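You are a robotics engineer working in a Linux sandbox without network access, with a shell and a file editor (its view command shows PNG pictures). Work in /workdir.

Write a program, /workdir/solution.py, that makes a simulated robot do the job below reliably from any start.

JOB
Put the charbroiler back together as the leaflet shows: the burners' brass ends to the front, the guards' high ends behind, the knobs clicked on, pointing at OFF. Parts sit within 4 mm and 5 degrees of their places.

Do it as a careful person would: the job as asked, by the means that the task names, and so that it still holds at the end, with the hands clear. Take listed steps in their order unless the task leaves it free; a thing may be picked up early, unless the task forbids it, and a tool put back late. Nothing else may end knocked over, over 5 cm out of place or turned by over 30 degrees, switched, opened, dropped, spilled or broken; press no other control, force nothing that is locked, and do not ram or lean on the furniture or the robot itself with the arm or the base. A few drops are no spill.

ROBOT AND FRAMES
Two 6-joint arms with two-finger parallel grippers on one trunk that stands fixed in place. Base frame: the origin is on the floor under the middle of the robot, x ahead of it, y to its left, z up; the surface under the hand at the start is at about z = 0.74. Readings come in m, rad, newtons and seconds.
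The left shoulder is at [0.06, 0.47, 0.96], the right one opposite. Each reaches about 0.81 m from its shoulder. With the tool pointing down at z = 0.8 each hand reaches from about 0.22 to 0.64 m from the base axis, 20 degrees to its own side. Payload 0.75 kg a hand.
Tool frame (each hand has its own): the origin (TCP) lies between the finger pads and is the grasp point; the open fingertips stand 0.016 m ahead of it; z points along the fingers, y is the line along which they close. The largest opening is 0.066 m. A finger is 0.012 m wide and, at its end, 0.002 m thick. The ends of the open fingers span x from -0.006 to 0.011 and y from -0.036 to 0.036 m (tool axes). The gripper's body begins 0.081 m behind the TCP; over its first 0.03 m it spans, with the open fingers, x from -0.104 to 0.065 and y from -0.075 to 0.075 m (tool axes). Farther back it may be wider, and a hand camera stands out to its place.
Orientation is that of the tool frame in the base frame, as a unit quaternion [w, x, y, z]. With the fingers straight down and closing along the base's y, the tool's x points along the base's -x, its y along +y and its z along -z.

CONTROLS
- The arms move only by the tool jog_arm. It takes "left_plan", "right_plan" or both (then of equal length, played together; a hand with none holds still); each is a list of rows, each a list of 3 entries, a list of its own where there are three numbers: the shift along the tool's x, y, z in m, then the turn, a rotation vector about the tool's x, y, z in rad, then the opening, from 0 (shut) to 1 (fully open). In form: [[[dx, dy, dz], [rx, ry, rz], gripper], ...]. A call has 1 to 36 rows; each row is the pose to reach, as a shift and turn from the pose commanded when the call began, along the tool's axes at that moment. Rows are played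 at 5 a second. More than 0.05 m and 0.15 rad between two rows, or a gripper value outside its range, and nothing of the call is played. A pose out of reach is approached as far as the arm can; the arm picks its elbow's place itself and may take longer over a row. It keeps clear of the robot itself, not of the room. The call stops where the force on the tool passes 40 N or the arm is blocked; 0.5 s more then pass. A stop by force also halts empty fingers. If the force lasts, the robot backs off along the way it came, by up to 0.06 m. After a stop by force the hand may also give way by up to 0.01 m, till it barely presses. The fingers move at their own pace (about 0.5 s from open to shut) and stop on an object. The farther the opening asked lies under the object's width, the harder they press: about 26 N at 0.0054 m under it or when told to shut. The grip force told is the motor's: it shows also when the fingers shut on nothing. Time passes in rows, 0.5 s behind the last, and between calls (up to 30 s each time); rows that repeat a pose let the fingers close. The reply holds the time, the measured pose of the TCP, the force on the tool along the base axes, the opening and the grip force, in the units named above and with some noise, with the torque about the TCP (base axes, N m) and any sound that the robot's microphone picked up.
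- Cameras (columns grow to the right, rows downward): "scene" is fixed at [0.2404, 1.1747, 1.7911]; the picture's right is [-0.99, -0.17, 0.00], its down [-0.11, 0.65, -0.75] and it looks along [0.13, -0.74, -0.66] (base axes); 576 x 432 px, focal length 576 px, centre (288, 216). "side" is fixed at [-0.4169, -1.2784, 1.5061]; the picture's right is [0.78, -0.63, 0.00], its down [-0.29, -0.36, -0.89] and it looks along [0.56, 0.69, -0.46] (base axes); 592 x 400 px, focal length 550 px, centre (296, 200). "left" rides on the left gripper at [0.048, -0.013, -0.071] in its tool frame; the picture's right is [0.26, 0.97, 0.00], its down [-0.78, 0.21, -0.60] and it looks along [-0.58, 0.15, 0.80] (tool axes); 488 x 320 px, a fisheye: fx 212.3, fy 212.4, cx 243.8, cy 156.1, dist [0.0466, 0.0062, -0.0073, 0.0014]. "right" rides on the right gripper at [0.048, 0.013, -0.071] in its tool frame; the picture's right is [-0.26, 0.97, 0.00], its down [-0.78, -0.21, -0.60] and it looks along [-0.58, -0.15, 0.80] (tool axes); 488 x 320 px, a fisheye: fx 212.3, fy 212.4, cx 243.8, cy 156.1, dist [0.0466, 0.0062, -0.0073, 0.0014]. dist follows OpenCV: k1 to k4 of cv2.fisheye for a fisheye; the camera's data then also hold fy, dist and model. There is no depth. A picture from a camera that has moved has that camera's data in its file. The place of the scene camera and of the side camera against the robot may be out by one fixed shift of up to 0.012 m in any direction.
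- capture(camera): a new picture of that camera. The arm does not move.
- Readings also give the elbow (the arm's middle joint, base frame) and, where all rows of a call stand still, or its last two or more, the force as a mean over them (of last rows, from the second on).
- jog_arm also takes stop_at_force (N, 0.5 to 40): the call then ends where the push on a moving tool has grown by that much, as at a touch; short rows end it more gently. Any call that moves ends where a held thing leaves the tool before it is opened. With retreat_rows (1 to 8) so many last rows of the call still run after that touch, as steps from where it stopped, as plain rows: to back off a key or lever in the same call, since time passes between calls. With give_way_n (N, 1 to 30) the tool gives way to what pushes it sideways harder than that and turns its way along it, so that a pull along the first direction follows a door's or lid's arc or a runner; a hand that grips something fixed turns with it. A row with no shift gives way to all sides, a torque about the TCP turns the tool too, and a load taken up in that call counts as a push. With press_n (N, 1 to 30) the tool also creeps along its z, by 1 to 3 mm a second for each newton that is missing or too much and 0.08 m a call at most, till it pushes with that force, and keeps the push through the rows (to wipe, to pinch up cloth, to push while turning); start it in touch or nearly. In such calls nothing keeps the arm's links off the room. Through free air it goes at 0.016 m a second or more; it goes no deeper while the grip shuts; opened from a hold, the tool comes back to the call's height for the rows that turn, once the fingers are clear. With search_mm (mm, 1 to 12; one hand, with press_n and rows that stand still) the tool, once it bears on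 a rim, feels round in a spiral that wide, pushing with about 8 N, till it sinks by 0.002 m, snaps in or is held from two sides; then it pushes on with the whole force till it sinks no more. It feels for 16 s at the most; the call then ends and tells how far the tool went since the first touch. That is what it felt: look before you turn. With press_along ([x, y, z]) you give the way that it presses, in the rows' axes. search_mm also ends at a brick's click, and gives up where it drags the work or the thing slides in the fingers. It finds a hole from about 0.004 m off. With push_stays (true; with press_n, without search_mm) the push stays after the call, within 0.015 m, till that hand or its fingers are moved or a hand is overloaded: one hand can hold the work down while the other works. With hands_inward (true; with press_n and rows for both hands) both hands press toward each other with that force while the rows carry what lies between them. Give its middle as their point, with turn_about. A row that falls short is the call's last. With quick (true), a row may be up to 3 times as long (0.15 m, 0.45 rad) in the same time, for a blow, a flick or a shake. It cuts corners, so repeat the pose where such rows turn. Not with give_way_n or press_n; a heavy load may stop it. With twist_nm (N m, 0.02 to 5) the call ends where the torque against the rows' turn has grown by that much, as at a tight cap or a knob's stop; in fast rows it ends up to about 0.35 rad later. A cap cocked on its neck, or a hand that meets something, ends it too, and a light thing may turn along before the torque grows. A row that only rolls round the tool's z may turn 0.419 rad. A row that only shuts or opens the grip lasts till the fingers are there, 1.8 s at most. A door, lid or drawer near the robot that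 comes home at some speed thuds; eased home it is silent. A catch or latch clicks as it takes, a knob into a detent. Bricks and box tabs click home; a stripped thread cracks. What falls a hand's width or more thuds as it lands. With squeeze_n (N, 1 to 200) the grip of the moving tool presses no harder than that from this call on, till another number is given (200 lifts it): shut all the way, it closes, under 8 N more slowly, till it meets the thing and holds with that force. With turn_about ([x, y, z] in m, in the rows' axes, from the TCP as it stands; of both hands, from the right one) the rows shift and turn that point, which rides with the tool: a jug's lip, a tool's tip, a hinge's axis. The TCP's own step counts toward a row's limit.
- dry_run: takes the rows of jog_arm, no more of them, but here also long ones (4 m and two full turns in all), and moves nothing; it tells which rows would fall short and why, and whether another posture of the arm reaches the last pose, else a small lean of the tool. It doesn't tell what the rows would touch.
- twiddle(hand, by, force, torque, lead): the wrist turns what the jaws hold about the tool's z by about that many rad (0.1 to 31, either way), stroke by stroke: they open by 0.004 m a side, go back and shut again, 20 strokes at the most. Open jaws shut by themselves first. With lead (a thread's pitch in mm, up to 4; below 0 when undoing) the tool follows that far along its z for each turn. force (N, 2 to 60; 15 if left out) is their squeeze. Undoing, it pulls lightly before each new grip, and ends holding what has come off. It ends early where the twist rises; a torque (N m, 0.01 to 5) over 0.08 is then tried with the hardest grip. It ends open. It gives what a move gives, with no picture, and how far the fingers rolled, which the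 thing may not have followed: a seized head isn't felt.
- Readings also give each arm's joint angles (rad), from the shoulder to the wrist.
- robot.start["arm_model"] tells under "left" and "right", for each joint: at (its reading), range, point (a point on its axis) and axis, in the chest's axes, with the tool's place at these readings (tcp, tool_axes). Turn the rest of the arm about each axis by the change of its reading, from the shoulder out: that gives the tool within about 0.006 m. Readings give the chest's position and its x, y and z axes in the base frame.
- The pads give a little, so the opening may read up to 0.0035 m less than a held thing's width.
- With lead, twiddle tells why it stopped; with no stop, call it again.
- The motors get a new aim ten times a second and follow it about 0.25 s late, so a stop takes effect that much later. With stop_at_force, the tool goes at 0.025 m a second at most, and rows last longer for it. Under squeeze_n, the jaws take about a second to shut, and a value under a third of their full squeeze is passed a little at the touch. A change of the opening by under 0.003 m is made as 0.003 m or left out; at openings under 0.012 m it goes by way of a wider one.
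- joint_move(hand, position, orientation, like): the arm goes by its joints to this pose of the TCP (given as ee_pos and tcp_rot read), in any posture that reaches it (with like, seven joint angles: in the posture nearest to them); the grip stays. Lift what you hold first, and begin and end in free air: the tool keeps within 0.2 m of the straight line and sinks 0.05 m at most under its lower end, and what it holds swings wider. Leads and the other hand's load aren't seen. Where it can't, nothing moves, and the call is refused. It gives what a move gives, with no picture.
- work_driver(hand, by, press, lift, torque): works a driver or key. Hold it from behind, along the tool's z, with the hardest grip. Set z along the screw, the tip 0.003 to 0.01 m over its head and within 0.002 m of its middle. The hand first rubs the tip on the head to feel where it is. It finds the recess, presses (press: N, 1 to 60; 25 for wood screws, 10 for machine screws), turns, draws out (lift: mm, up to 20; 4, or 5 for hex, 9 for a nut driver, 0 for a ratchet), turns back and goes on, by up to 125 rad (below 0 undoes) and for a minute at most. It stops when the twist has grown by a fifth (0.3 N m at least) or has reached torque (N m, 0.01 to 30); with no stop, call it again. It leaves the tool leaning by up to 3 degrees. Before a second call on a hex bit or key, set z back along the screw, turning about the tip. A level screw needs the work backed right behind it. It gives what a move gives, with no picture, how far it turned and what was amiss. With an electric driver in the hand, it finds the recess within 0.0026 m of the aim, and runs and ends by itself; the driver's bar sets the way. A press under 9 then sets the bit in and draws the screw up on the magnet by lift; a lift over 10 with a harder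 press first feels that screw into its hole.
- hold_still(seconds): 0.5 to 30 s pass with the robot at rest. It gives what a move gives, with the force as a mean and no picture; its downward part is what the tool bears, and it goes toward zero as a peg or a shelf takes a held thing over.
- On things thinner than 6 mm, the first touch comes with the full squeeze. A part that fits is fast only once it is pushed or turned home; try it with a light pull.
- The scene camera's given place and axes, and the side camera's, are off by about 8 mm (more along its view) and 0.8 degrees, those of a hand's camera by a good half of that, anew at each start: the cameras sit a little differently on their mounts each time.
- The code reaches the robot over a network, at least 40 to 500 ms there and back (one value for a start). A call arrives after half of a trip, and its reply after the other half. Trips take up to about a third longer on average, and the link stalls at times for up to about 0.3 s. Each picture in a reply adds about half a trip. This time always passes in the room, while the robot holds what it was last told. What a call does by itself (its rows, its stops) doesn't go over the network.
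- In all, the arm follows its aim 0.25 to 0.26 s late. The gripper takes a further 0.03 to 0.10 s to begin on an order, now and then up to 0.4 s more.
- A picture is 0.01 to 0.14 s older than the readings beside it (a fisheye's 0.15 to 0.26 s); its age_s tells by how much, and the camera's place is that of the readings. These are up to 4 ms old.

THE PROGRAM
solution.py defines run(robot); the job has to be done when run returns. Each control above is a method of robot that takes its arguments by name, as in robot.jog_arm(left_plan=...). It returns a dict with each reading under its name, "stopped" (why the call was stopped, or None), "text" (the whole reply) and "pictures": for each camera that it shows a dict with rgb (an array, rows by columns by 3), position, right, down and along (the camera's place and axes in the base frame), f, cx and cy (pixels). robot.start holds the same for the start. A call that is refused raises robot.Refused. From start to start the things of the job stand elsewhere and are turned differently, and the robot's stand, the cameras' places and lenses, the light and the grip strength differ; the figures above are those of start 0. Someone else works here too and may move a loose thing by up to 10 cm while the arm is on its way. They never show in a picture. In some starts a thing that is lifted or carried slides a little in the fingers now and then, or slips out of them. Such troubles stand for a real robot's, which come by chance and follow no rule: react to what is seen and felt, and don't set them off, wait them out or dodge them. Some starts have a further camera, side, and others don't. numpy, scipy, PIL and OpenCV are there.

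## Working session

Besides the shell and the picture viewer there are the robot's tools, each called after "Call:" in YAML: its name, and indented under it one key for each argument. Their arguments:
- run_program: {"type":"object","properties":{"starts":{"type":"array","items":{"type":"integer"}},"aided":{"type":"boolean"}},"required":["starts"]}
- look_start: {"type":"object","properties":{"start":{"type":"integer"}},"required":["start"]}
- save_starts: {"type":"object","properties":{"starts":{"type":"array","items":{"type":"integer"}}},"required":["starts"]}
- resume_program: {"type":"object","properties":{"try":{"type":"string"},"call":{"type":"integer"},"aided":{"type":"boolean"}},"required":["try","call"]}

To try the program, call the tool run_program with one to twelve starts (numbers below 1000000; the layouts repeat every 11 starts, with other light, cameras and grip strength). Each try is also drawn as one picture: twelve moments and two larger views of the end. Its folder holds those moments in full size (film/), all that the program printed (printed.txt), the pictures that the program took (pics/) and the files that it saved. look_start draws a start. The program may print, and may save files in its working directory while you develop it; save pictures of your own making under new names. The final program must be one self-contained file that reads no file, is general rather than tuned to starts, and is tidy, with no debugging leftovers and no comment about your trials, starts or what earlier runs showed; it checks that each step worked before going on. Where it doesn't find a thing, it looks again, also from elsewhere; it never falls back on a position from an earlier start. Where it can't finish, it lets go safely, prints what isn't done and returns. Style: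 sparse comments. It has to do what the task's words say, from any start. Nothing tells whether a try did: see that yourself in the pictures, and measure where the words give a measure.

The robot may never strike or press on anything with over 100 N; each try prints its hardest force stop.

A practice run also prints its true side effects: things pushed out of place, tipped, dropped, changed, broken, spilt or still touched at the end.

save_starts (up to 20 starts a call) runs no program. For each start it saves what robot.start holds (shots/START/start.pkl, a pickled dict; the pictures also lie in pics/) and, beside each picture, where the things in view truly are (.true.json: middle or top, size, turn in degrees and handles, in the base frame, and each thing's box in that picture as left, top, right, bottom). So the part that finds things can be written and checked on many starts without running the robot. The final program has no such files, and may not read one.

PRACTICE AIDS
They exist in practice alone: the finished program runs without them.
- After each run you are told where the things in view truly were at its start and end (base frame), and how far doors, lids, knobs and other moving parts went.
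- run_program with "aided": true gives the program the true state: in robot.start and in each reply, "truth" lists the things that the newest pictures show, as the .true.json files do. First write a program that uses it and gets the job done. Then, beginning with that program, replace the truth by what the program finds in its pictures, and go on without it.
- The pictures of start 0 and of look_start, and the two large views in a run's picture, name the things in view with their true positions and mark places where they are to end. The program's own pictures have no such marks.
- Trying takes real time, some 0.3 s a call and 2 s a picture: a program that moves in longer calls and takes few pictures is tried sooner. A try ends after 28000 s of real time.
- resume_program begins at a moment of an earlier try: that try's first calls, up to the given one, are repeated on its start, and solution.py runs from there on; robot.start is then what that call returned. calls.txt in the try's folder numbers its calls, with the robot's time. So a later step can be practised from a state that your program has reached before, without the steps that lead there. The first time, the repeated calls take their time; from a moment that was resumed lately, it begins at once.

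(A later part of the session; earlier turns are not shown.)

Call:
run_program:
  starts: [1]

```text
start 1: the program ran to its end; ended at 38 s after 33 calls; force stops 0; side effects: none; picture: runs/008_start1/film.png
truly, at the start (base frame, m): tube burner middle [0.245, 0.263, 0.752], turned 27.0 degrees; flame radiant middle [0.474, 0.268, 0.753], turned -2.0 degrees; tube burner middle [0.343, 0.282, 0.752], turned -4.0 degrees; flame radiant middle [0.598, 0.252, 0.753], turned -4.0 degrees; tube burner middle [0.412, 0.251, 0.752], turned -1.0 degrees; flame radiant middle [0.678, 0.281, 0.753], turned 0.0 degrees; cast iron grate middle [0.263, -0.386, 0.752], turned 16.0 degrees; cast iron grate middle [0.374, -0.42, 0.752], turned -1.0 degrees; cast iron grate middle [0.467, -0.388, 0.752], turned 8.0 degrees; cast iron grate middle [0.573, -0.45, 0.752], turned 4.0 degrees; cast iron grate middle [0.698, -0.442, 0.752], turned 14.0 degrees; splash guard middle [0.441, 0.417, 0.781], turned -91.0 degrees; splash guard middle [0.367, 0.533, 0.781], turned -92.0 degrees; grease trough middle [0.625, -0.686, 0.76], turned -145.0 degrees; gas knob middle [0.267, -0.552, 0.755], turned -175.0 degrees; gas knob middle [0.35, -0.628, 0.755], turned -92.0 degrees
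truly, at the end (base frame, m): tube burner middle [0.245, 0.263, 0.752], turned 27.0 degrees; flame radiant middle [0.474, 0.268, 0.753], turned -2.0 degrees; tube burner middle [0.343, 0.282, 0.752], turned -4.0 degrees; flame radiant middle [0.598, 0.252, 0.753], turned -4.0 degrees; tube burner middle [0.412, 0.251, 0.752], turned -1.0 degrees; flame radiant middle [0.678, 0.281, 0.753], turned 0.0 degrees; cast iron grate middle [0.263, -0.386, 0.752], turned 16.0 degrees; cast iron grate middle [0.374, -0.42, 0.752], turned -1.0 degrees; cast iron grate middle [0.467, -0.388, 0.752], turned 8.0 degrees; cast iron grate middle [0.573, -0.45, 0.752], turned 4.0 degrees; cast iron grate middle [0.698, -0.442, 0.752], turned 14.0 degrees; splash guard middle [0.441, 0.417, 0.781], turned -91.0 degrees; splash guard middle [0.367, 0.533, 0.781], turned -92.0 degrees; grease trough middle [0.625, -0.686, 0.76], turned -145.0 degrees; gas knob middle [0.267, -0.552, 0.755], turned -175.0 degrees; gas knob middle [0.35, -0.628, 0.755], turned -92.0 degrees
left True True [  5.1   2.9 -11.2  -4.6  13.6   7.6]
   again [-3.8 10.4  3.  -1.8  1.5 -4. ] [ 0.6 -1.2  3.5]
   again [-2.4 -3.3 -8.1 -2.3 -0.8  5. ] [-0.6 -1.7 -3.3]
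left True True [ 7.3 -5.7 -2.7  2.2  6.1  7. ]
left True True [-3.1  1.5  9.5 -4.2 -3.9 -7.1]
   again [  2.4  10.3 -13.3  -5.1   2.3   3.4] [-2.   0.2  1.8]
   again [ 2.2 -7.9  9.5 -3.2 -3.3 -3.6] [ 1.1  0.6 -1.6]
left True True [ -6.6  21.2 -24.1   1.9   7.7  -3.6]
left True True [ 3.7 -2.7  5.5 -5.5  2.3  4.3]
left True True [ 13.    3.4   4.3   2.8 -11.3  15.2]
right True True [-2.1  5.8  5.2 -2.4 -0.8 -7.6]
   again [-2.9  8.4 -1.  -2.9  3.5 -2. ] [-1.  -0.9  1.8]
   again [-2.2  1.5  0.5  2.8  3.1 -2. ] [ 0.5 -0.3  0.5]
right True True [-0.1 -7.4 -0.9  2.9 -0.6  5. ]
right True True [-4.   0.1 -8.   4.2 -1.8 -3.9]
   again [ 2.1  1.4  9.6  1.6 -2.8  1.6] [2.3 1.4 3.5]
   again [ 0.7  0.5  4.3  2.8  3.9 -0.4] [2.  0.9 1.5]
right True True [ -1.1   8.2 -13.   -0.2  13.2  -1.4]
right True True [-1.6  1.4 -0.3  7.5 -9.9 -1.3]
right True True [ 3.8 -2.1  3.8 -3.  -9.3  5.8]
[[ 16.1  31.  -18.  -10.3  15.1  20.2]
 [-11.9  49.6 -16.   -1.    3.7  -6.3]
 [  2.4  18.2   9.4   1.9   4.4   3.2]
 [  1.1  28.4   4.4  -0.   -0.3   0.3]] [[ -5.7  21.9  -1.7   8.8  -3.7  -6.4]
 [ -2.8  37.4 -12.5   0.7  10.3  -1.9]
 [  3.3  15.7   6.3   2.4   4.8   3.3]
 [ -0.3  23.6  -1.1  -0.1  -0.8  -0. ]]
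```

```bash
cd /workdir && ls && wc -l src/*.py dev/*.py
```

```text
arm1.py
ba0.pkl
ba0.py
ba1.pkl
ba1.py
ba2.pkl
ba2.py
ba3.pkl
ba3.py
build.sh
cam.py
dev
fba.pkl
fba.py
gen1.py
gen2.py
lag.py
mont.py
off.py
pics
runs
scan.py
shots
solution.py
src
start0
t.py
t1.py
t2.py
view
zoom.py
  168 src/a_geom.py
  117 src/b_shapes.py
  213 src/c_vision.py
   88 src/d_search.py
  205 src/e_arm.py
   14 dev/e1.py
    9 dev/e2.py
   20 dev/e3.py
   21 dev/e4.py
   11 dev/finger_p.py
   24 dev/shapes_p.py
   45 dev/xkin.py
   34 dev/xlib.py
  969 total
```

```bash
cd /workdir && cat src/a_geom.py src/b_shapes.py
```

```text
"""Reassembles the charbroiler: burners, radiants, grates, guards, trough, knobs."""
import itertools

import cv2
import numpy as np
from scipy.ndimage import gaussian_filter1d
from scipy.spatial import ConvexHull
from scipy.spatial.transform import Rotation

MM = 0.001
DEG = np.pi / 180
TABLE = 0.74
HANDS = ('left', 'right')
norm = np.linalg.norm


# ---------------------------------------------------------------- rigid motions

def rot(v):
    return cv2.Rodrigues(np.asarray(v, float))[0]


def rx(a):
    c, s = np.cos(a), np.sin(a)
    return np.array([[1, 0, 0], [0, c, -s], [0, s, c]])


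def ry(a):
    c, s = np.cos(a), np.sin(a)
    return np.array([[c, 0, s], [0, 1, 0], [-s, 0, c]])


def rz(a):
    c, s = np.cos(a), np.sin(a)
    return np.array([[c, -s, 0], [s, c, 0], [0, 0, 1]])


def frame(p=(0, 0, 0), R=np.eye(3)):
    T = np.eye(4)
    T[:3, :3], T[:3, 3] = R, p
    return T


def inv(T):
    return frame(-T[:3, :3].T @ T[:3, 3], T[:3, :3].T)


def flat(x, y, yaw, z=TABLE):
    return frame((x, y, z), rz(yaw))


def shifted(T, d):
    return frame(T[:3, 3] + d, T[:3, :3])


def twist(d):
    return frame(d[:3], rot(d[3:]))


def untwist(T):
    return np.r_[T[:3, 3], Rotation.from_matrix(T[:3, :3]).as_rotvec()]


def adjoint(T):
    R, (x, y, z) = T[:3, :3], T[:3, 3]
    return np.block([[R, np.array([[0, -z, y], [z, 0, -x], [-y, x, 0]]) @ R], [np.zeros((3, 3)), R]])


def carry(T, P):
    return P @ T[:3, :3].T + T[:3, 3]


def unit(v):
    return v / np.maximum(norm(v, axis=-1, keepdims=True), 1e-12)


def yaw_of(T):
    return np.arctan2(T[1, 0], T[0, 0])


def wrap(a):
    return (a + np.pi) % (2 * np.pi) - np.pi


def spread(shift, turn):
    """Covariance of a twist from standard deviations in mm and degrees."""
    return np.diag(np.r_[np.broadcast_to(shift, 3) * MM, np.broadcast_to(turn, 3) * DEG] ** 2)


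# ---------------------------------------------------------------- solid models (given in mm)

def box(x0, x1, y0, y1, z0, z1):
    return np.array(list(itertools.product((x0, x1), (y0, y1), (z0, z1))), float)


def prism(axis, a, b, outline):
    return np.array([np.insert(np.array(p, float), axis, c) for c in (a, b) for p in outline])


def circle(u, v, r, n=20):
    return [(u + r * np.cos(a), v + r * np.sin(a)) for a in (np.arange(n) + 0.5) * 2 * np.pi / n]


class Shape:
    """Convex solids, each with a tone, and points along the edges that a picture may show."""
    CREASE, HOLLOW, ROUND, MARK = range(4)

    def __init__(self, solids, marks=(), step=2 * MM):
        self.corners = np.vstack([v for v, _ in solids] + [m[0] for m in marks]) * MM
        self.low, self.high = self.corners.min(0), self.corners.max(0)
        self.bounds = np.array([[v.min(0), v.max(0)] for v, _ in solids]) * MM
        self.tones = [tone for _, tone in solids]
        planes, edges, first = [], [], 0
        for v, tone in solids:
            hull = ConvexHull(v * MM)
            eq = hull.equations
            planes.append(eq[np.unique(eq.round(4) + 0.0, axis=0, return_index=True)[1]])
            for f, others in enumerate(hull.neighbors):
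                for g in others[others > f]:
                    bend = eq[f, :3] @ eq[g, :3]
                    if bend < 0.999:
                        a, b = np.intersect1d(hull.simplices[f], hull.simplices[g]) + first
                        edges.append((a, b, eq[f, :3], eq[g, :3], self.ROUND if bend > 0.9 else self.CREASE, tone))
            first += len(v)
        for v, tone in marks:
            for k in range(len(v)):
                out = unit(np.cross(v[(k + 1) % len(v)] - v[k], (0, 0, 1)))
                edges.append((first + k, first + (k + 1) % len(v), out, np.array([0, 0, 1.]), self.MARK, tone))
            first += len(v)
        self.planes = np.vstack(planes)
        self.starts = np.cumsum([0] + [len(p) for p in planes[:-1]])
        a, b, n1, n2, kind, tone = (np.array(c) for c in zip(*edges))
        count = np.maximum(norm(self.corners[b] - self.corners[a], axis=1) // step, 1).astype(int)
        e = np.repeat(np.arange(len(a)), count)
        share = np.concatenate([(np.arange(n) + 0.5) / n for n in count])
        P = self.corners[a[e]] + share[:, None] * (self.corners[b[e]] - self.corners[a[e]])
        out, side = unit(n1 + n2)[e], unit(n1 - n2)[e]
        beyond, one, two = (self.depth(P + 0.4 * MM * d) < 0 for d in (out, side, -side))
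        kind = kind[e]
        mark, hollow = kind == self.MARK, beyond & (one != two) & (kind == self.CREASE)
        keep = mark | hollow | ~(beyond | one | two) | ((kind == self.ROUND) & ~beyond)
        kind[hollow] = self.HOLLOW
        out = np.where(hollow[:, None], np.where(one[:, None], -side, side), out)
        self.edge, self.share, self.ends = e[keep], share[keep], (a[e][keep], b[e][keep])
        self.P, self.out, self.kind, self.tone = P[keep], out[keep], kind[keep], tone[e][keep]
        self.n1, self.n2 = n1[e][keep], n2[e][keep]
        self.T = unit(self.corners[self.ends[1]] - self.corners[self.ends[0]])

    def depth(self, P):
        """How far points lie outside the nearest face plane; below zero inside."""
        return np.maximum.reduceat(P @ self.planes[:, :3].T + self.planes[:, 3], self.starts, 1).min(1)

    def distance(self, P):
        gap = np.maximum(self.bounds[:, 0] - P[:, None], P[:, None] - self.bounds[:, 1])
        boxed = np.where((gap > 0).any(2), norm(np.maximum(gap, 0), axis=2), -1)
        faced = np.maximum.reduceat(P @ self.planes[:, :3].T + self.planes[:, 3], self.starts, 1)
        return np.maximum(boxed, faced).min(1)

    def crossed(self, P, eye):
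        """Whether the sight line through each point meets a solid before it, and behind it."""
        height = (P @ self.planes[:, :3].T + self.planes[:, 3]).astype(np.float32)
        rate = ((eye - P) @ self.planes[:, :3].T).astype(np.float32)
        rate[np.abs(rate) < 1e-9] = 1e-9
        t = -height / rate
        enter = np.maximum.reduceat(np.where(rate < 0, t, -np.inf), self.starts, 1)
        leave = np.minimum.reduceat(np.where(rate > 0, t, np.inf), self.starts, 1)
        hit = enter < leave
        return (hit & (leave > 0) & (enter < 1)).any(1), (hit & (leave <= 0)).any(1)


# ---------------------------------------------------------------- the charbroiler, its parts and the hand
# The body's frame lies on the table under the firebox with x to the back. A part's frame lies
# under its middle, with x along it (to the back when it is in place).

PITCH, INNER, OUTER, LEDGE, STEM, WALL_TOP = 100.5, 151.2, 166.4, 79.5, -232.2, 157.7
STEPS = ((85.5, 49.3), (101.8, 81.6), (113.0, 115.5), (123.9, 127.6), (135.2, 0))
SIDES = (-1, 1)


def body_shape():
    under, end, plate, panel = 12.3, 135.2, -140.9, -191.2
    solids = [box(-85.5, 85.5, -INNER, INNER, under, 29.8), box(end, 136.5, -172.7, 172.7, under, 229.8),
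              box(plate, -end, -OUTER, OUTER, under, 99.8), box(panel, plate, -OUTER, OUTER, under, 59.7),
              box(-260.8, panel, -OUTER, OUTER, under, LEDGE)]
    for s in SIDES:
        solids += [box(-end, end, s * INNER, s * OUTER, under, WALL_TOP),
                   box(panel, plate, s * 102.5, s * OUTER, 59.7, LEDGE),
                   box(plate, -end, s * INNER, s * OUTER, 99.8, 169.8)]
        solids += [box(s * x, s * far, -INNER, INNER, under, z) for (x, z), (far, _) in zip(STEPS, STEPS[1:])]
        for y, t in itertools.product((-PITCH, 0, PITCH), SIDES):
            solids += [box(s * 86.4, s * 101.8, y + t * 13.7, y + t * 21.2, 49.3, 59.7),
                       box(s * 103.5, s * 113.0, y + t * 27.8, y + t * 35.4, 81.6, 88.1)]
    solids += [prism(2, LEDGE, 90.3, circle(STEM, y, 3.5, 16)) for y in (-PITCH, 0, PITCH)]
    return Shape([(v, 'steel') for v in solids])


def patch(x0, x1, y, z):
    return np.array([(x0, -y, z), (x1, -y, z), (x1, y, z), (x0, y, z)])


def burner_shape():
    return Shape([(box(-100, -51.1, -11.3, 11.3, 0, 23), 'brass'), (box(80.9, 100, -11.3, 11.3, 0, 23), 'iron'),
                  (prism(0, -51.1, 80.9, circle(0, 12, 11.7)), 'iron')], [(patch(-88.5, -64.3, 6, 23), 'iron')])


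def radiant_shape():
    return Shape([(prism(0, -111, 111, [(0, 26.9), (-26.1, 11.4), (-26.1, 0), (26.1, 0), (26.1, 11.4)]), 'copper')])


def grate_shape():
    bar = np.array([(9.8, 1.8), (20.3, 1.8), (20.3, 20.6), (18.5, 23.5), (11.6, 23.5), (9.8, 20.6)])
    solids = [prism(0, -122, 122, bar * (s, 1)) for s in SIDES] + [box(-4, 4, -9.8, 9.8, 1.2, 8)]
    return Shape([(v, 'iron') for v in solids + [box(s * 110.9, s * 122, -28.8, 28.8, 0, 10) for s in SIDES]])


def guard_shape():
    end = 133.5
    solids = [box(-end, end, s * 12, s * 10.5, 0, 13.9) for s in SIDES] + [box(-end, end, -12, 12, 13.9, 15.4)]
    solids += [prism(1, -1.1, 1.1, [(-end, 15.4), (end, 15.4), (end, 82.2), (28.9, 82.2), (-end, 34.7)])]
    return Shape([(v, 'steel') for v in solids])


def trough_shape():
    rims = ((19.8, 0), (21.0, 40.2))
    solids = [prism(0, -97.7, 97.7, [(s * (w - k), z) for k in (0, 1) for w, z in rims]) for s in SIDES]
    solids += [prism(0, s * 97.7, s * 98.7, [(t * (w - 1), z) for t in SIDES for w, z in rims]) for s in SIDES]
    return Shape([(v, 'steel') for v in solids + [box(-97.7, 97.7, -18.8, 18.8, 0, 3)]])


def knob_shape():
    disc = np.array([(*p, z) for r, z in ((18.8, 0), (17.0, 14.9)) for p in circle(0, 0, r, 24)])
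    return Shape([(disc, 'iron'), (box(-16.4, 16.4, -5.4, 5.4, 14.9, 30.6), 'iron')],
                 [(patch(1, 15.5, 1.6, 30.6), 'white')], step=MM)


def finger_solids(side, opening=0.0):
    """One finger in the tool's frame, in mm."""
    layers = ((15.0, -0.9, 9.0, 0.0, 2.1), (-40.0, -20.8, 19.8, 5.54, 26.4), (-57.5, -27.1, 19.8, 7.3, 28.0))
    wedge = np.array([(x, y, z) for z, x0, x1, y0, y1 in layers for x in (x0, x1) for y in (y0, y1)])
    solids = wedge, prism(1, 7.8, 26.6, circle(18.1, -50.5, 9.8, 24)), box(-18.3, 22.5, 7.8, 28.5, -81, -57.5)
    return [((v + (0, opening / 2, 0)) * (1, side, 1), 'iron') for v in solids]


def thinned(P, cell):
    return P[np.unique(np.floor(P / cell).astype(int), axis=0, return_index=True)[1]]


def skin(x0, x1, y0, y1, z0, z1, step=11):
    """Points on the faces of a box, in metres."""
    axes = [np.linspace(a, b, int((b - a) / step) + 2) for a, b in ((x0, x1), (y0, y1), (z0, z1))]
    P = np.array(list(itertools.product(*axes)))
    return P[((P == (x0, y0, z0)) | (P == (x1, y1, z1))).any(1)] * MM


class Kind:
    """A sort of part: its seats on the body, and the height above them from which it is guided in."""

    def __init__(self, name, shape, seats, guide, reversible):
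        self.name, self.shape, self.guide = name, shape, guide * MM
        self.seats = [frame(np.array(p) * MM, rz(yaw * DEG)) for *p, yaw in seats]
        self.turns = [frame(R=rz(a)) for a in ((0, np.pi) if reversible else (0,))]
        self.points = thinned(shape.P, 7 * MM)
        self.length = shape.high[0]


BODY = body_shape()
BURNER = Kind('burner', burner_shape(), [(0, y, 49.3, 0) for y in (-PITCH, 0, PITCH)], 33, False)
RADIANT = Kind('radiant', radiant_shape(), [(0, y, 81.6, 0) for y in (-PITCH, 0, PITCH)], 35, True)
GRATE = Kind('grate', grate_shape(), [(0, y, 115.5, 0) for y in (-121, 121, -61, 61, 0)], 13, True)
GUARD = Kind('guard', guard_shape(), [(0, s * 158.8, WALL_TOP - 13.9, 0) for s in SIDES], 15, False)
TROUGH = Kind('trough', trough_shape(), [(-166, 0, 59.7, 90)], 21, True)
KNOB = Kind('knob', knob_shape(), [(STEM, y, LEDGE, 0) for y in (-PITCH, 0, PITCH)], 12, False)
KINDS = BURNER, RADIANT, GRATE, GUARD, TROUGH, KNOB

FULL_OPENING = 0.066
FINGERTIP = np.array([4, 0, 15]) * MM
OPEN_FINGERS = Shape(finger_solids(-1, 66) + finger_solids(1, 66), step=0.5 * MM)
FINGER = Shape(finger_solids(1))
FINGER_POINTS = thinned(FINGER.P, 5 * MM)
PALM_POINTS = thinned(np.vstack([skin(-30, 30, -75, 75, -115, -81), skin(-104, -30, -23, 23, -145, -100),
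                                 skin(35, 65, -30, 30, -95, -65), skin(-38, 38, -38, 38, -200, -115, 25)]), 9 * MM)


def fingers_at(opening, points=FINGER_POINTS):
    return [(points + (0, opening / 2, 0)) * (1, s, 1) for s in SIDES]
```

```bash
cd /workdir && cat src/c_vision.py src/d_search.py
```

```text
# ---------------------------------------------------------------- fitting models to pictures

class Picture:
    def __init__(self, data):
        self.rgb = data['rgb'].astype(np.float32)
        self.grey = self.rgb.mean(2)
        self.focal = np.array([data['f'], data.get('fy', data['f'])])
        self.centre = np.array([data['cx'], data['cy']])
        self.dist = data['dist'] if data.get('model') == 'fisheye' else None
        axes = Rotation.from_matrix(np.array([data['right'], data['down'], data['along']]).T).as_matrix()
        self.pose = frame(data['position'], axes)
        self.free = np.zeros(self.grey.shape, np.uint8)
        self.free[2:-2, 2:-2] = 1
        if self.dist is not None:
            v, u = np.indices(self.grey.shape)
            self.free[np.hypot(u - self.centre[0], v - self.centre[1]) > 0.485 * self.grey.shape[1]] = 0
        fine = np.abs(self.grey - cv2.GaussianBlur(self.grey, (0, 0), 1.5))
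        self.layers = None
        self.noise = 1.5 * np.median(fine[self.free > 0]) + 0.2

    def project(self, P):
        if self.dist is None:
            return P[..., :2] / np.maximum(P[..., 2:], 1e-3) * self.focal + self.centre
        r = np.maximum(np.hypot(P[..., 0], P[..., 1]), 1e-9)
        a = np.minimum(np.arctan2(r, P[..., 2]), 1.5)
        k, a2 = self.dist, a * a
        scale = a * (1 + a2 * (k[0] + a2 * (k[1] + a2 * (k[2] + a2 * k[3])))) / r
        return P[..., :2] * scale[..., None] * self.focal + self.centre

    def tones(self):
        """Per pixel: log brightness, and how dark and how warm it is beside the pale table."""
        if self.layers is None:
            smooth = cv2.GaussianBlur(self.rgb, (0, 0), 0.7) + 4
            grey = smooth.mean(2)
            hue = (smooth[..., 0] - smooth[..., 2]) / grey
            seen = self.free > 0
            pale = np.percentile(grey[seen], 70)
            neutral = np.median(hue[seen & (grey > pale)])
            dark = np.clip((0.6 - grey / pale) / 0.25, 0, 1)
            warm = np.clip((hue - neutral - 0.08) / 0.15, 0, 1) * np.clip((grey / pale - 0.2) / 0.1, 0, 1)
            self.layers = np.dstack([np.log(grey), dark * (1 - warm), warm]).astype(np.float32)
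        return self.layers

    def hide(self, P, margin):
        """Takes what lies behind points (in the camera's frame) out of the picture."""
        outline = cv2.convexHull(np.clip(self.project(P), -2000, 2000).astype(np.int32))
        cv2.fillConvexPoly(self.free, outline, 0)
        cv2.polylines(self.free, [outline], True, 0, 2 * margin)

    def read(self, layer, uv):
        grid = uv.reshape(-1, uv.shape[-2], 2).astype(np.float32)
        values = cv2.remap(layer, grid, None, cv2.INTER_LINEAR, borderMode=cv2.BORDER_REPLICATE)
        return values.reshape(uv.shape[:-1] + layer.shape[2:])

    def shows(self, uv):
        u, v = np.clip(np.rint(uv), 0, np.array(self.free.shape[::-1]) - 1).astype(int).reshape(-1, 2).T
        return self.free[v, u].reshape(uv.shape[:-1]) > 0


class Edges:
    """The edges of a shape that a picture should show at pose T (shape to camera)."""

    def __init__(self, pic, shape, T, others=(), backlit=False, spacing=3.0):
        self.pic, self.shape = pic, shape
        eye = inv(T)[:3, 3]
        uv = pic.project(carry(T, shape.P))
        sight = eye - shape.P
        one, two = (shape.n1 * sight).sum(1) > 0, (shape.n2 * sight).sum(1) > 0
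        facing = np.select([shape.kind == shape.ROUND, shape.kind == shape.MARK], [one != two, two], one | two)
        i = np.flatnonzero(facing & pic.shows(uv))
        cells = np.c_[shape.edge[i], uv[i] // spacing].astype(np.int64) @ (1 << 24, 1 << 12, 1)
        i = i[np.sort(np.unique(cells, return_index=True)[1])]
        lifted = shape.P[i] + shape.out[i] * 0.4 * MM
        hidden, backed = shape.crossed(lifted, eye) if len(i) else (np.zeros(0, bool),) * 2
        for other, pose in others:
            if len(i):
                into = inv(pose) @ T
                before, behind = other.crossed(carry(into, lifted), inv(pose)[:3, 3])
                hidden, backed = hidden | before, backed | behind
        self.index, backed = i[~hidden], backed[~hidden]
        i = self.index
        kind, tone = shape.kind[i], shape.tone[i]
        self.rim = (one != two)[i] & ~backed & (kind != shape.MARK) & (kind != shape.HOLLOW)
        self.sign = np.where(kind == shape.MARK, np.where(tone == 'white', -1, 1), self.rim & (tone == 'iron') & backlit)
        self.outward = np.where((kind == shape.MARK)[:, None], shape.n1[i], shape.out[i])
        self.edge = np.unique(shape.edge[i], return_inverse=True)[1]
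        self.place(T)

    def __len__(self):
        return len(self.index)

    def place(self, T):
        P, R = self.shape.P[self.index], T[:3, :3]
        X = carry(T, P)
        self.uv = self.pic.project(X)
        slope = (self.pic.project(X[:, None] + 1e-5 * R.T) - self.uv[:, None]) / 1e-5
        self.along = unit(np.einsum('nk,nkc->nc', self.shape.T[self.index], slope))
        across = self.along[:, ::-1] * (1, -1)
        flip = np.einsum('nk,nkc,nc->n', self.outward, slope, across) < 0
        self.across = np.where(flip[:, None], -across, across)
        g = np.einsum('nkc,nc->nk', slope, self.across)
        self.J = np.c_[g, np.cross(P, g)]

    def evidence(self, reach, step):
        """Edge strength across each point, for offsets from -reach to reach pixels."""
        pad = int(round(3 / step))
        offsets = np.arange(-int(reach / step) - pad, int(reach / step) + pad + 1) * step
        line = self.uv[:, None] + self.across[:, None] * offsets[:, None]
        band = line[:, None] + self.along[:, None, None] * np.arange(-3, 3.1, 1.5)[:, None, None]
        values = self.pic.read(self.pic.rgb, band).mean(1)
        first = gaussian_filter1d(values, 0.8 / step, axis=1, order=1) / step
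        second = gaussian_filter1d(values - values.mean(1, keepdims=True), 1.0 / step, axis=1, order=2) / step ** 2
        strength = np.sqrt((first ** 2 + 1.5 * second ** 2).mean(2))
        signed = np.maximum(first.mean(2) * self.sign[:, None], 0)
        level = gaussian_filter1d(values.mean(2), 2 / step, axis=1)
        floor = 0.35 * self.pic.noise + 0.008 * level
        strength = np.where(self.sign[:, None] != 0, signed, strength)
        floor = np.where(self.sign[:, None] != 0, floor + 0.04 * level, floor)
        inner = slice(pad, -pad)
        return offsets[inner], strength[:, inner], floor[:, inner], self.pic.shows(line)[:, inner]

    def match(self, window):
        """Offset of the likeliest edge near each point, and how clear it is (0 to 1)."""
        d, s, floor, shown = self.evidence(2.5 * window + 0.5, 0.5)
        peak = (s[:, 1:-1] >= s[:, :-2]) & (s[:, 1:-1] > s[:, 2:]) & shown[:, 1:-1]
        clear = (s ** 2 / (s ** 2 + 4 * floor ** 2))[:, 1:-1] * peak
        k = (clear * np.sqrt(s[:, 1:-1]) * np.exp(-0.5 * (d[1:-1] / window) ** 2)).argmax(1)
        n = np.arange(len(k))
        a, b, c = s[n, k], s[n, k + 1], s[n, k + 2]
        return d[k + 1] + np.clip(0.25 * (c - a) / np.maximum(2 * b - a - c, 1e-6), -0.25, 0.25), clear[n, k]

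    def weights(self, offset, clear, window):
        """Inverse variances; the points of one edge share its error."""
        w = clear / (1 + (offset / window) ** 2) ** 2
        bias = 0.25 ** 2 + (0.2 * MM * norm(self.J[:, :3], axis=1)) ** 2
        return w / (0.7 ** 2 + np.bincount(self.edge, clear)[self.edge] * bias / 2)

    def search(self, cov, rng, tries):
        """Twists within the covariance that lay the edges best on those of the picture."""
        root = np.linalg.cholesky(cov + 1e-14 * np.eye(6))
        A = self.J @ root
        reach = int(np.clip(3 * np.percentile(norm(A, axis=1), 80), 5, 45))
        _, s, floor, shown = self.evidence(reach, 1.0)
        table = s ** 2 / (s ** 2 + 9 * floor ** 2) * np.clip(s / gaussian_filter1d(s + 1e-3, 2.5, axis=1), 0, 1.6)
        table = (table - gaussian_filter1d(table, 6, axis=1)) * shown
        weight = 1 / np.sqrt(1 + np.bincount(self.edge)[self.edge] / 8)
        table = np.pad(table * weight[:, None], ((0, 0), (1, 1))).astype(np.float32)
        pick = rng.permutation(len(A))[:400]
        A, table = A[pick].astype(np.float32), table[pick]
        rows = np.arange(len(A)) * table.shape[1]
        gain = 60 / weight[pick].sum()
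        sharp = A.T @ A / len(A)
        z = (rng.standard_normal((tries, 6)) * 1.2).astype(np.float32)
        z[0] = 0
        for blur, keep in ((2.5, 60), (1.6, 40), (1.0, 20), (0.6, 10), (0.6, 10)):
            soft = gaussian_filter1d(table, blur, axis=1).ravel() * max(blur, 1)
            columns = np.clip(z @ A.T + (reach + 1.5), 0, 2 * reach + 2).astype(np.int32)
            score = gain * soft[columns + rows].sum(1) - 0.5 * (z ** 2).sum(1)
            order = np.argsort(-score)
            best = []
            while len(order) and len(best) < keep:
                best.append(z[order[0]])
                gap = z[order] - best[-1]
                order = order[((gap @ sharp) * gap).sum(1) > (0.8 * blur) ** 2]
            best = np.array(best)
            jitter = np.linalg.cholesky(np.linalg.inv(sharp / (0.45 * blur) ** 2 + 2 * np.eye(6)))
            z = np.vstack([best] * 60)
            z[len(best):] += rng.standard_normal((len(z) - len(best), 6)) @ jitter.T
        return best @ root.T


class Fit:
    """Pose of a shape in the camera's frame, from a guess with a covariance in the shape's own axes."""

    def __init__(self, pic, shape, guess, cov, others=(), backlit=False, tries=3000, runs=2):
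        self.pose, self.cov, self.info = guess, cov, np.zeros((6, 6))
        self.count = self.support = self.rim_support = 0
        self.surprise, self.merit = 0.0, -np.inf
        self.pull = np.zeros(6)
        edges = Edges(pic, shape, guess, others, backlit)
        if len(edges) < 12:
            return
        starts = edges.search(cov, np.random.default_rng(0), tries)[:runs] if tries else np.zeros((1, 6))
        prior = np.linalg.inv(cov + 1e-14 * np.eye(6))
        for start in starts:
            T = guess @ twist(start)
            edges = Edges(pic, shape, T, others, backlit)
            if len(edges) < 12:
                continue
            for window in (2.0, 1.4, 1.0, 1.0):
                offset, clear = edges.match(window)
                away = untwist(inv(guess) @ T)
                step = np.zeros(6)
                for _ in range(4):
                    w = edges.weights(offset - edges.J @ step, clear, window)
                    info = edges.J.T @ (edges.J * w[:, None])
                    step = np.linalg.solve(info + prior, edges.J.T @ (w * offset) - prior @ away)
                T = T @ twist(step)
                left = offset - edges.J @ step
                edges.place(T)
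            away = untwist(inv(guess) @ T)
            hit = clear * np.exp(-0.5 * (left / 0.8) ** 2)
            share = 1 / np.sqrt(1 + np.bincount(edges.edge)[edges.edge] / 8)
            support = hit @ share / share.sum()
            merit = 80 * support - 0.5 * away @ prior @ away
            if merit > self.merit:
                self.pose, self.info, self.cov = T, info, np.linalg.inv(info + prior)
                self.count, self.support, self.merit = len(edges), support, merit
                self.rim_support = hit[edges.rim].mean() if edges.rim.any() else 0
                self.surprise, self.pull = away @ prior @ away, prior @ away
                self.edges, self.hit = edges, hit


# ---------------------------------------------------------------- searching the table

class Overhead:
    """Pictures laid onto level planes, where edges at a plane's height agree from all views."""

    def __init__(self, views, x, y, cell=2 * MM):
        self.views, self.cell, self.levels = views, cell, {}
        self.x, self.y = np.arange(*x, cell), np.arange(*y, cell)
        self.grid = np.stack(np.meshgrid(self.x, self.y, [0.0], indexing='ij'), -1)[:, :, 0].astype(np.float32)

    def level(self, z):
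        """Edge direction (doubled angle, two layers), darkness and warmth of colour at a height."""
        key = int(round(z / (1.5 * self.cell)))
        if key not in self.levels:
            total, count = np.zeros((4,) + self.grid.shape[:2], np.float32), 1e-3
            for pic, camera in self.views:
                X = carry(inv(camera).astype(np.float32), self.grid + np.float32([0, 0, key * 1.5 * self.cell]))
                uv = pic.project(X)
                seen = cv2.erode(pic.shows(uv).astype(np.uint8), np.ones((3, 3), np.uint8)) * (X[..., 2] > 0)
                weight = (seen / (1 + (norm(X, axis=2) / pic.focal[0] / self.cell) ** 3)).astype(np.float32)
                grey, dark, warm = np.moveaxis(pic.read(pic.tones(), uv), 2, 0)
                gx, gy = np.gradient(grey)
                layers = [gx * gx - gy * gy, 2 * gx * gy, gx * gx + gy * gy]
                a, b, power = (cv2.GaussianBlur(v, (0, 0), 0.7) for v in layers)
                scale = power + 0.012 ** 2 + 0.3 * cv2.GaussianBlur(power, (0, 0), 2)
                total += np.array([a / scale, b / scale, dark, warm]) * weight
                count = count + weight
            self.levels[key] = total / (count + 0.1)
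        return self.levels[key]

    def scores(self, pattern, yaw, base):
        total = np.zeros(self.grid.shape[:2], np.float32)
        rows, columns = total.shape
        layers = {}
        for (x, y, z), angle, layer, weight in pattern:
            level = self.level(base + z)
            key = id(level), angle, layer
            if key not in layers:
                turn = np.float32(2 * (angle + yaw))
                layers[key] = level[layer] if layer else level[0] * np.cos(turn) + level[1] * np.sin(turn)
            i, j = np.rint((rz(yaw) @ (x, y, 0))[:2] / self.cell).astype(int)
            if abs(i) < rows and abs(j) < columns:
                total[max(-i, 0):rows - max(i, 0), max(-j, 0):columns - max(j, 0)] += (
                    weight * layers[key][max(i, 0):rows + min(i, 0), max(j, 0):columns + min(j, 0)])
        return total

    def find(self, shape, yaws, count, base=TABLE):
        """The likeliest level poses of a shape, best first."""
        pattern, found = top_pattern(shape), []
        for yaw in yaws:
            score = self.scores(pattern, yaw, base)
            peaks = np.flatnonzero(score == cv2.dilate(score, np.ones((9, 9), np.uint8)))
            for k in peaks[np.argsort(-score.flat[peaks])[:count]]:
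                found.append((score.flat[k], flat(*self.grid.reshape(-1, 3)[k, :2], yaw, base)))
        ends, best = np.array([shape.low, shape.high]) * (1, 0, 0), []
        for score, T in sorted(found, key=lambda f: -f[0]):
            if all(norm(carry(T, ends) - carry(other, ends), axis=1).max() > 0.022 for _, other in best):
                best.append((score, T))
            if len(best) == count:
                break
        return best


def top_pattern(shape):
    """What marks a shape from above: (point, direction across the edge, layer, weight)."""
    rng = np.random.default_rng(0)
    P = shape.P + shape.out * 0.4 * MM
    open_above = ~shape.crossed(P, np.array([0.01, 0.01, 5.0]))[0]
    level = (np.abs(shape.T[:, 2]) < 0.5) & open_above & (shape.kind != shape.ROUND)
    across = np.round(np.arctan2(shape.T[:, 0], -shape.T[:, 1]) % np.pi, 2)
    pattern = []
    for ends, share in ((False, 0.7), (True, 0.3)):
        i = np.flatnonzero(level & ((np.abs(shape.T[:, 1]) > 0.7) == ends))
        i = rng.permutation(i)[:int(110 * share)]
        pattern += [(shape.P[k], across[k], 0, share / len(i)) for k in i]
    middle = min(shape.high[2] / 2, 0.012)
    spots = rng.uniform(shape.low - 0.014, shape.high + 0.014, (4000, 3))
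    spots[:, 2] = middle
    inside = np.maximum.reduceat(spots @ shape.planes[:, :3].T + shape.planes[:, 3], shape.starts, 1) < -2 * MM
    beside = spots[np.abs(shape.distance(spots) - 0.011) < 0.003][:24]
    for layer, tones in ((2, ('iron',)), (3, ('brass', 'copper'))):
        within = spots[inside[:, np.isin(shape.tones, tones)].any(1)][:24]
        if len(within):
            pattern += [(p, 0, layer, 0.6 / len(within)) for p in within]
            pattern += [(p, 0, layer, -0.5 / len(beside)) for p in beside]
    return pattern
```

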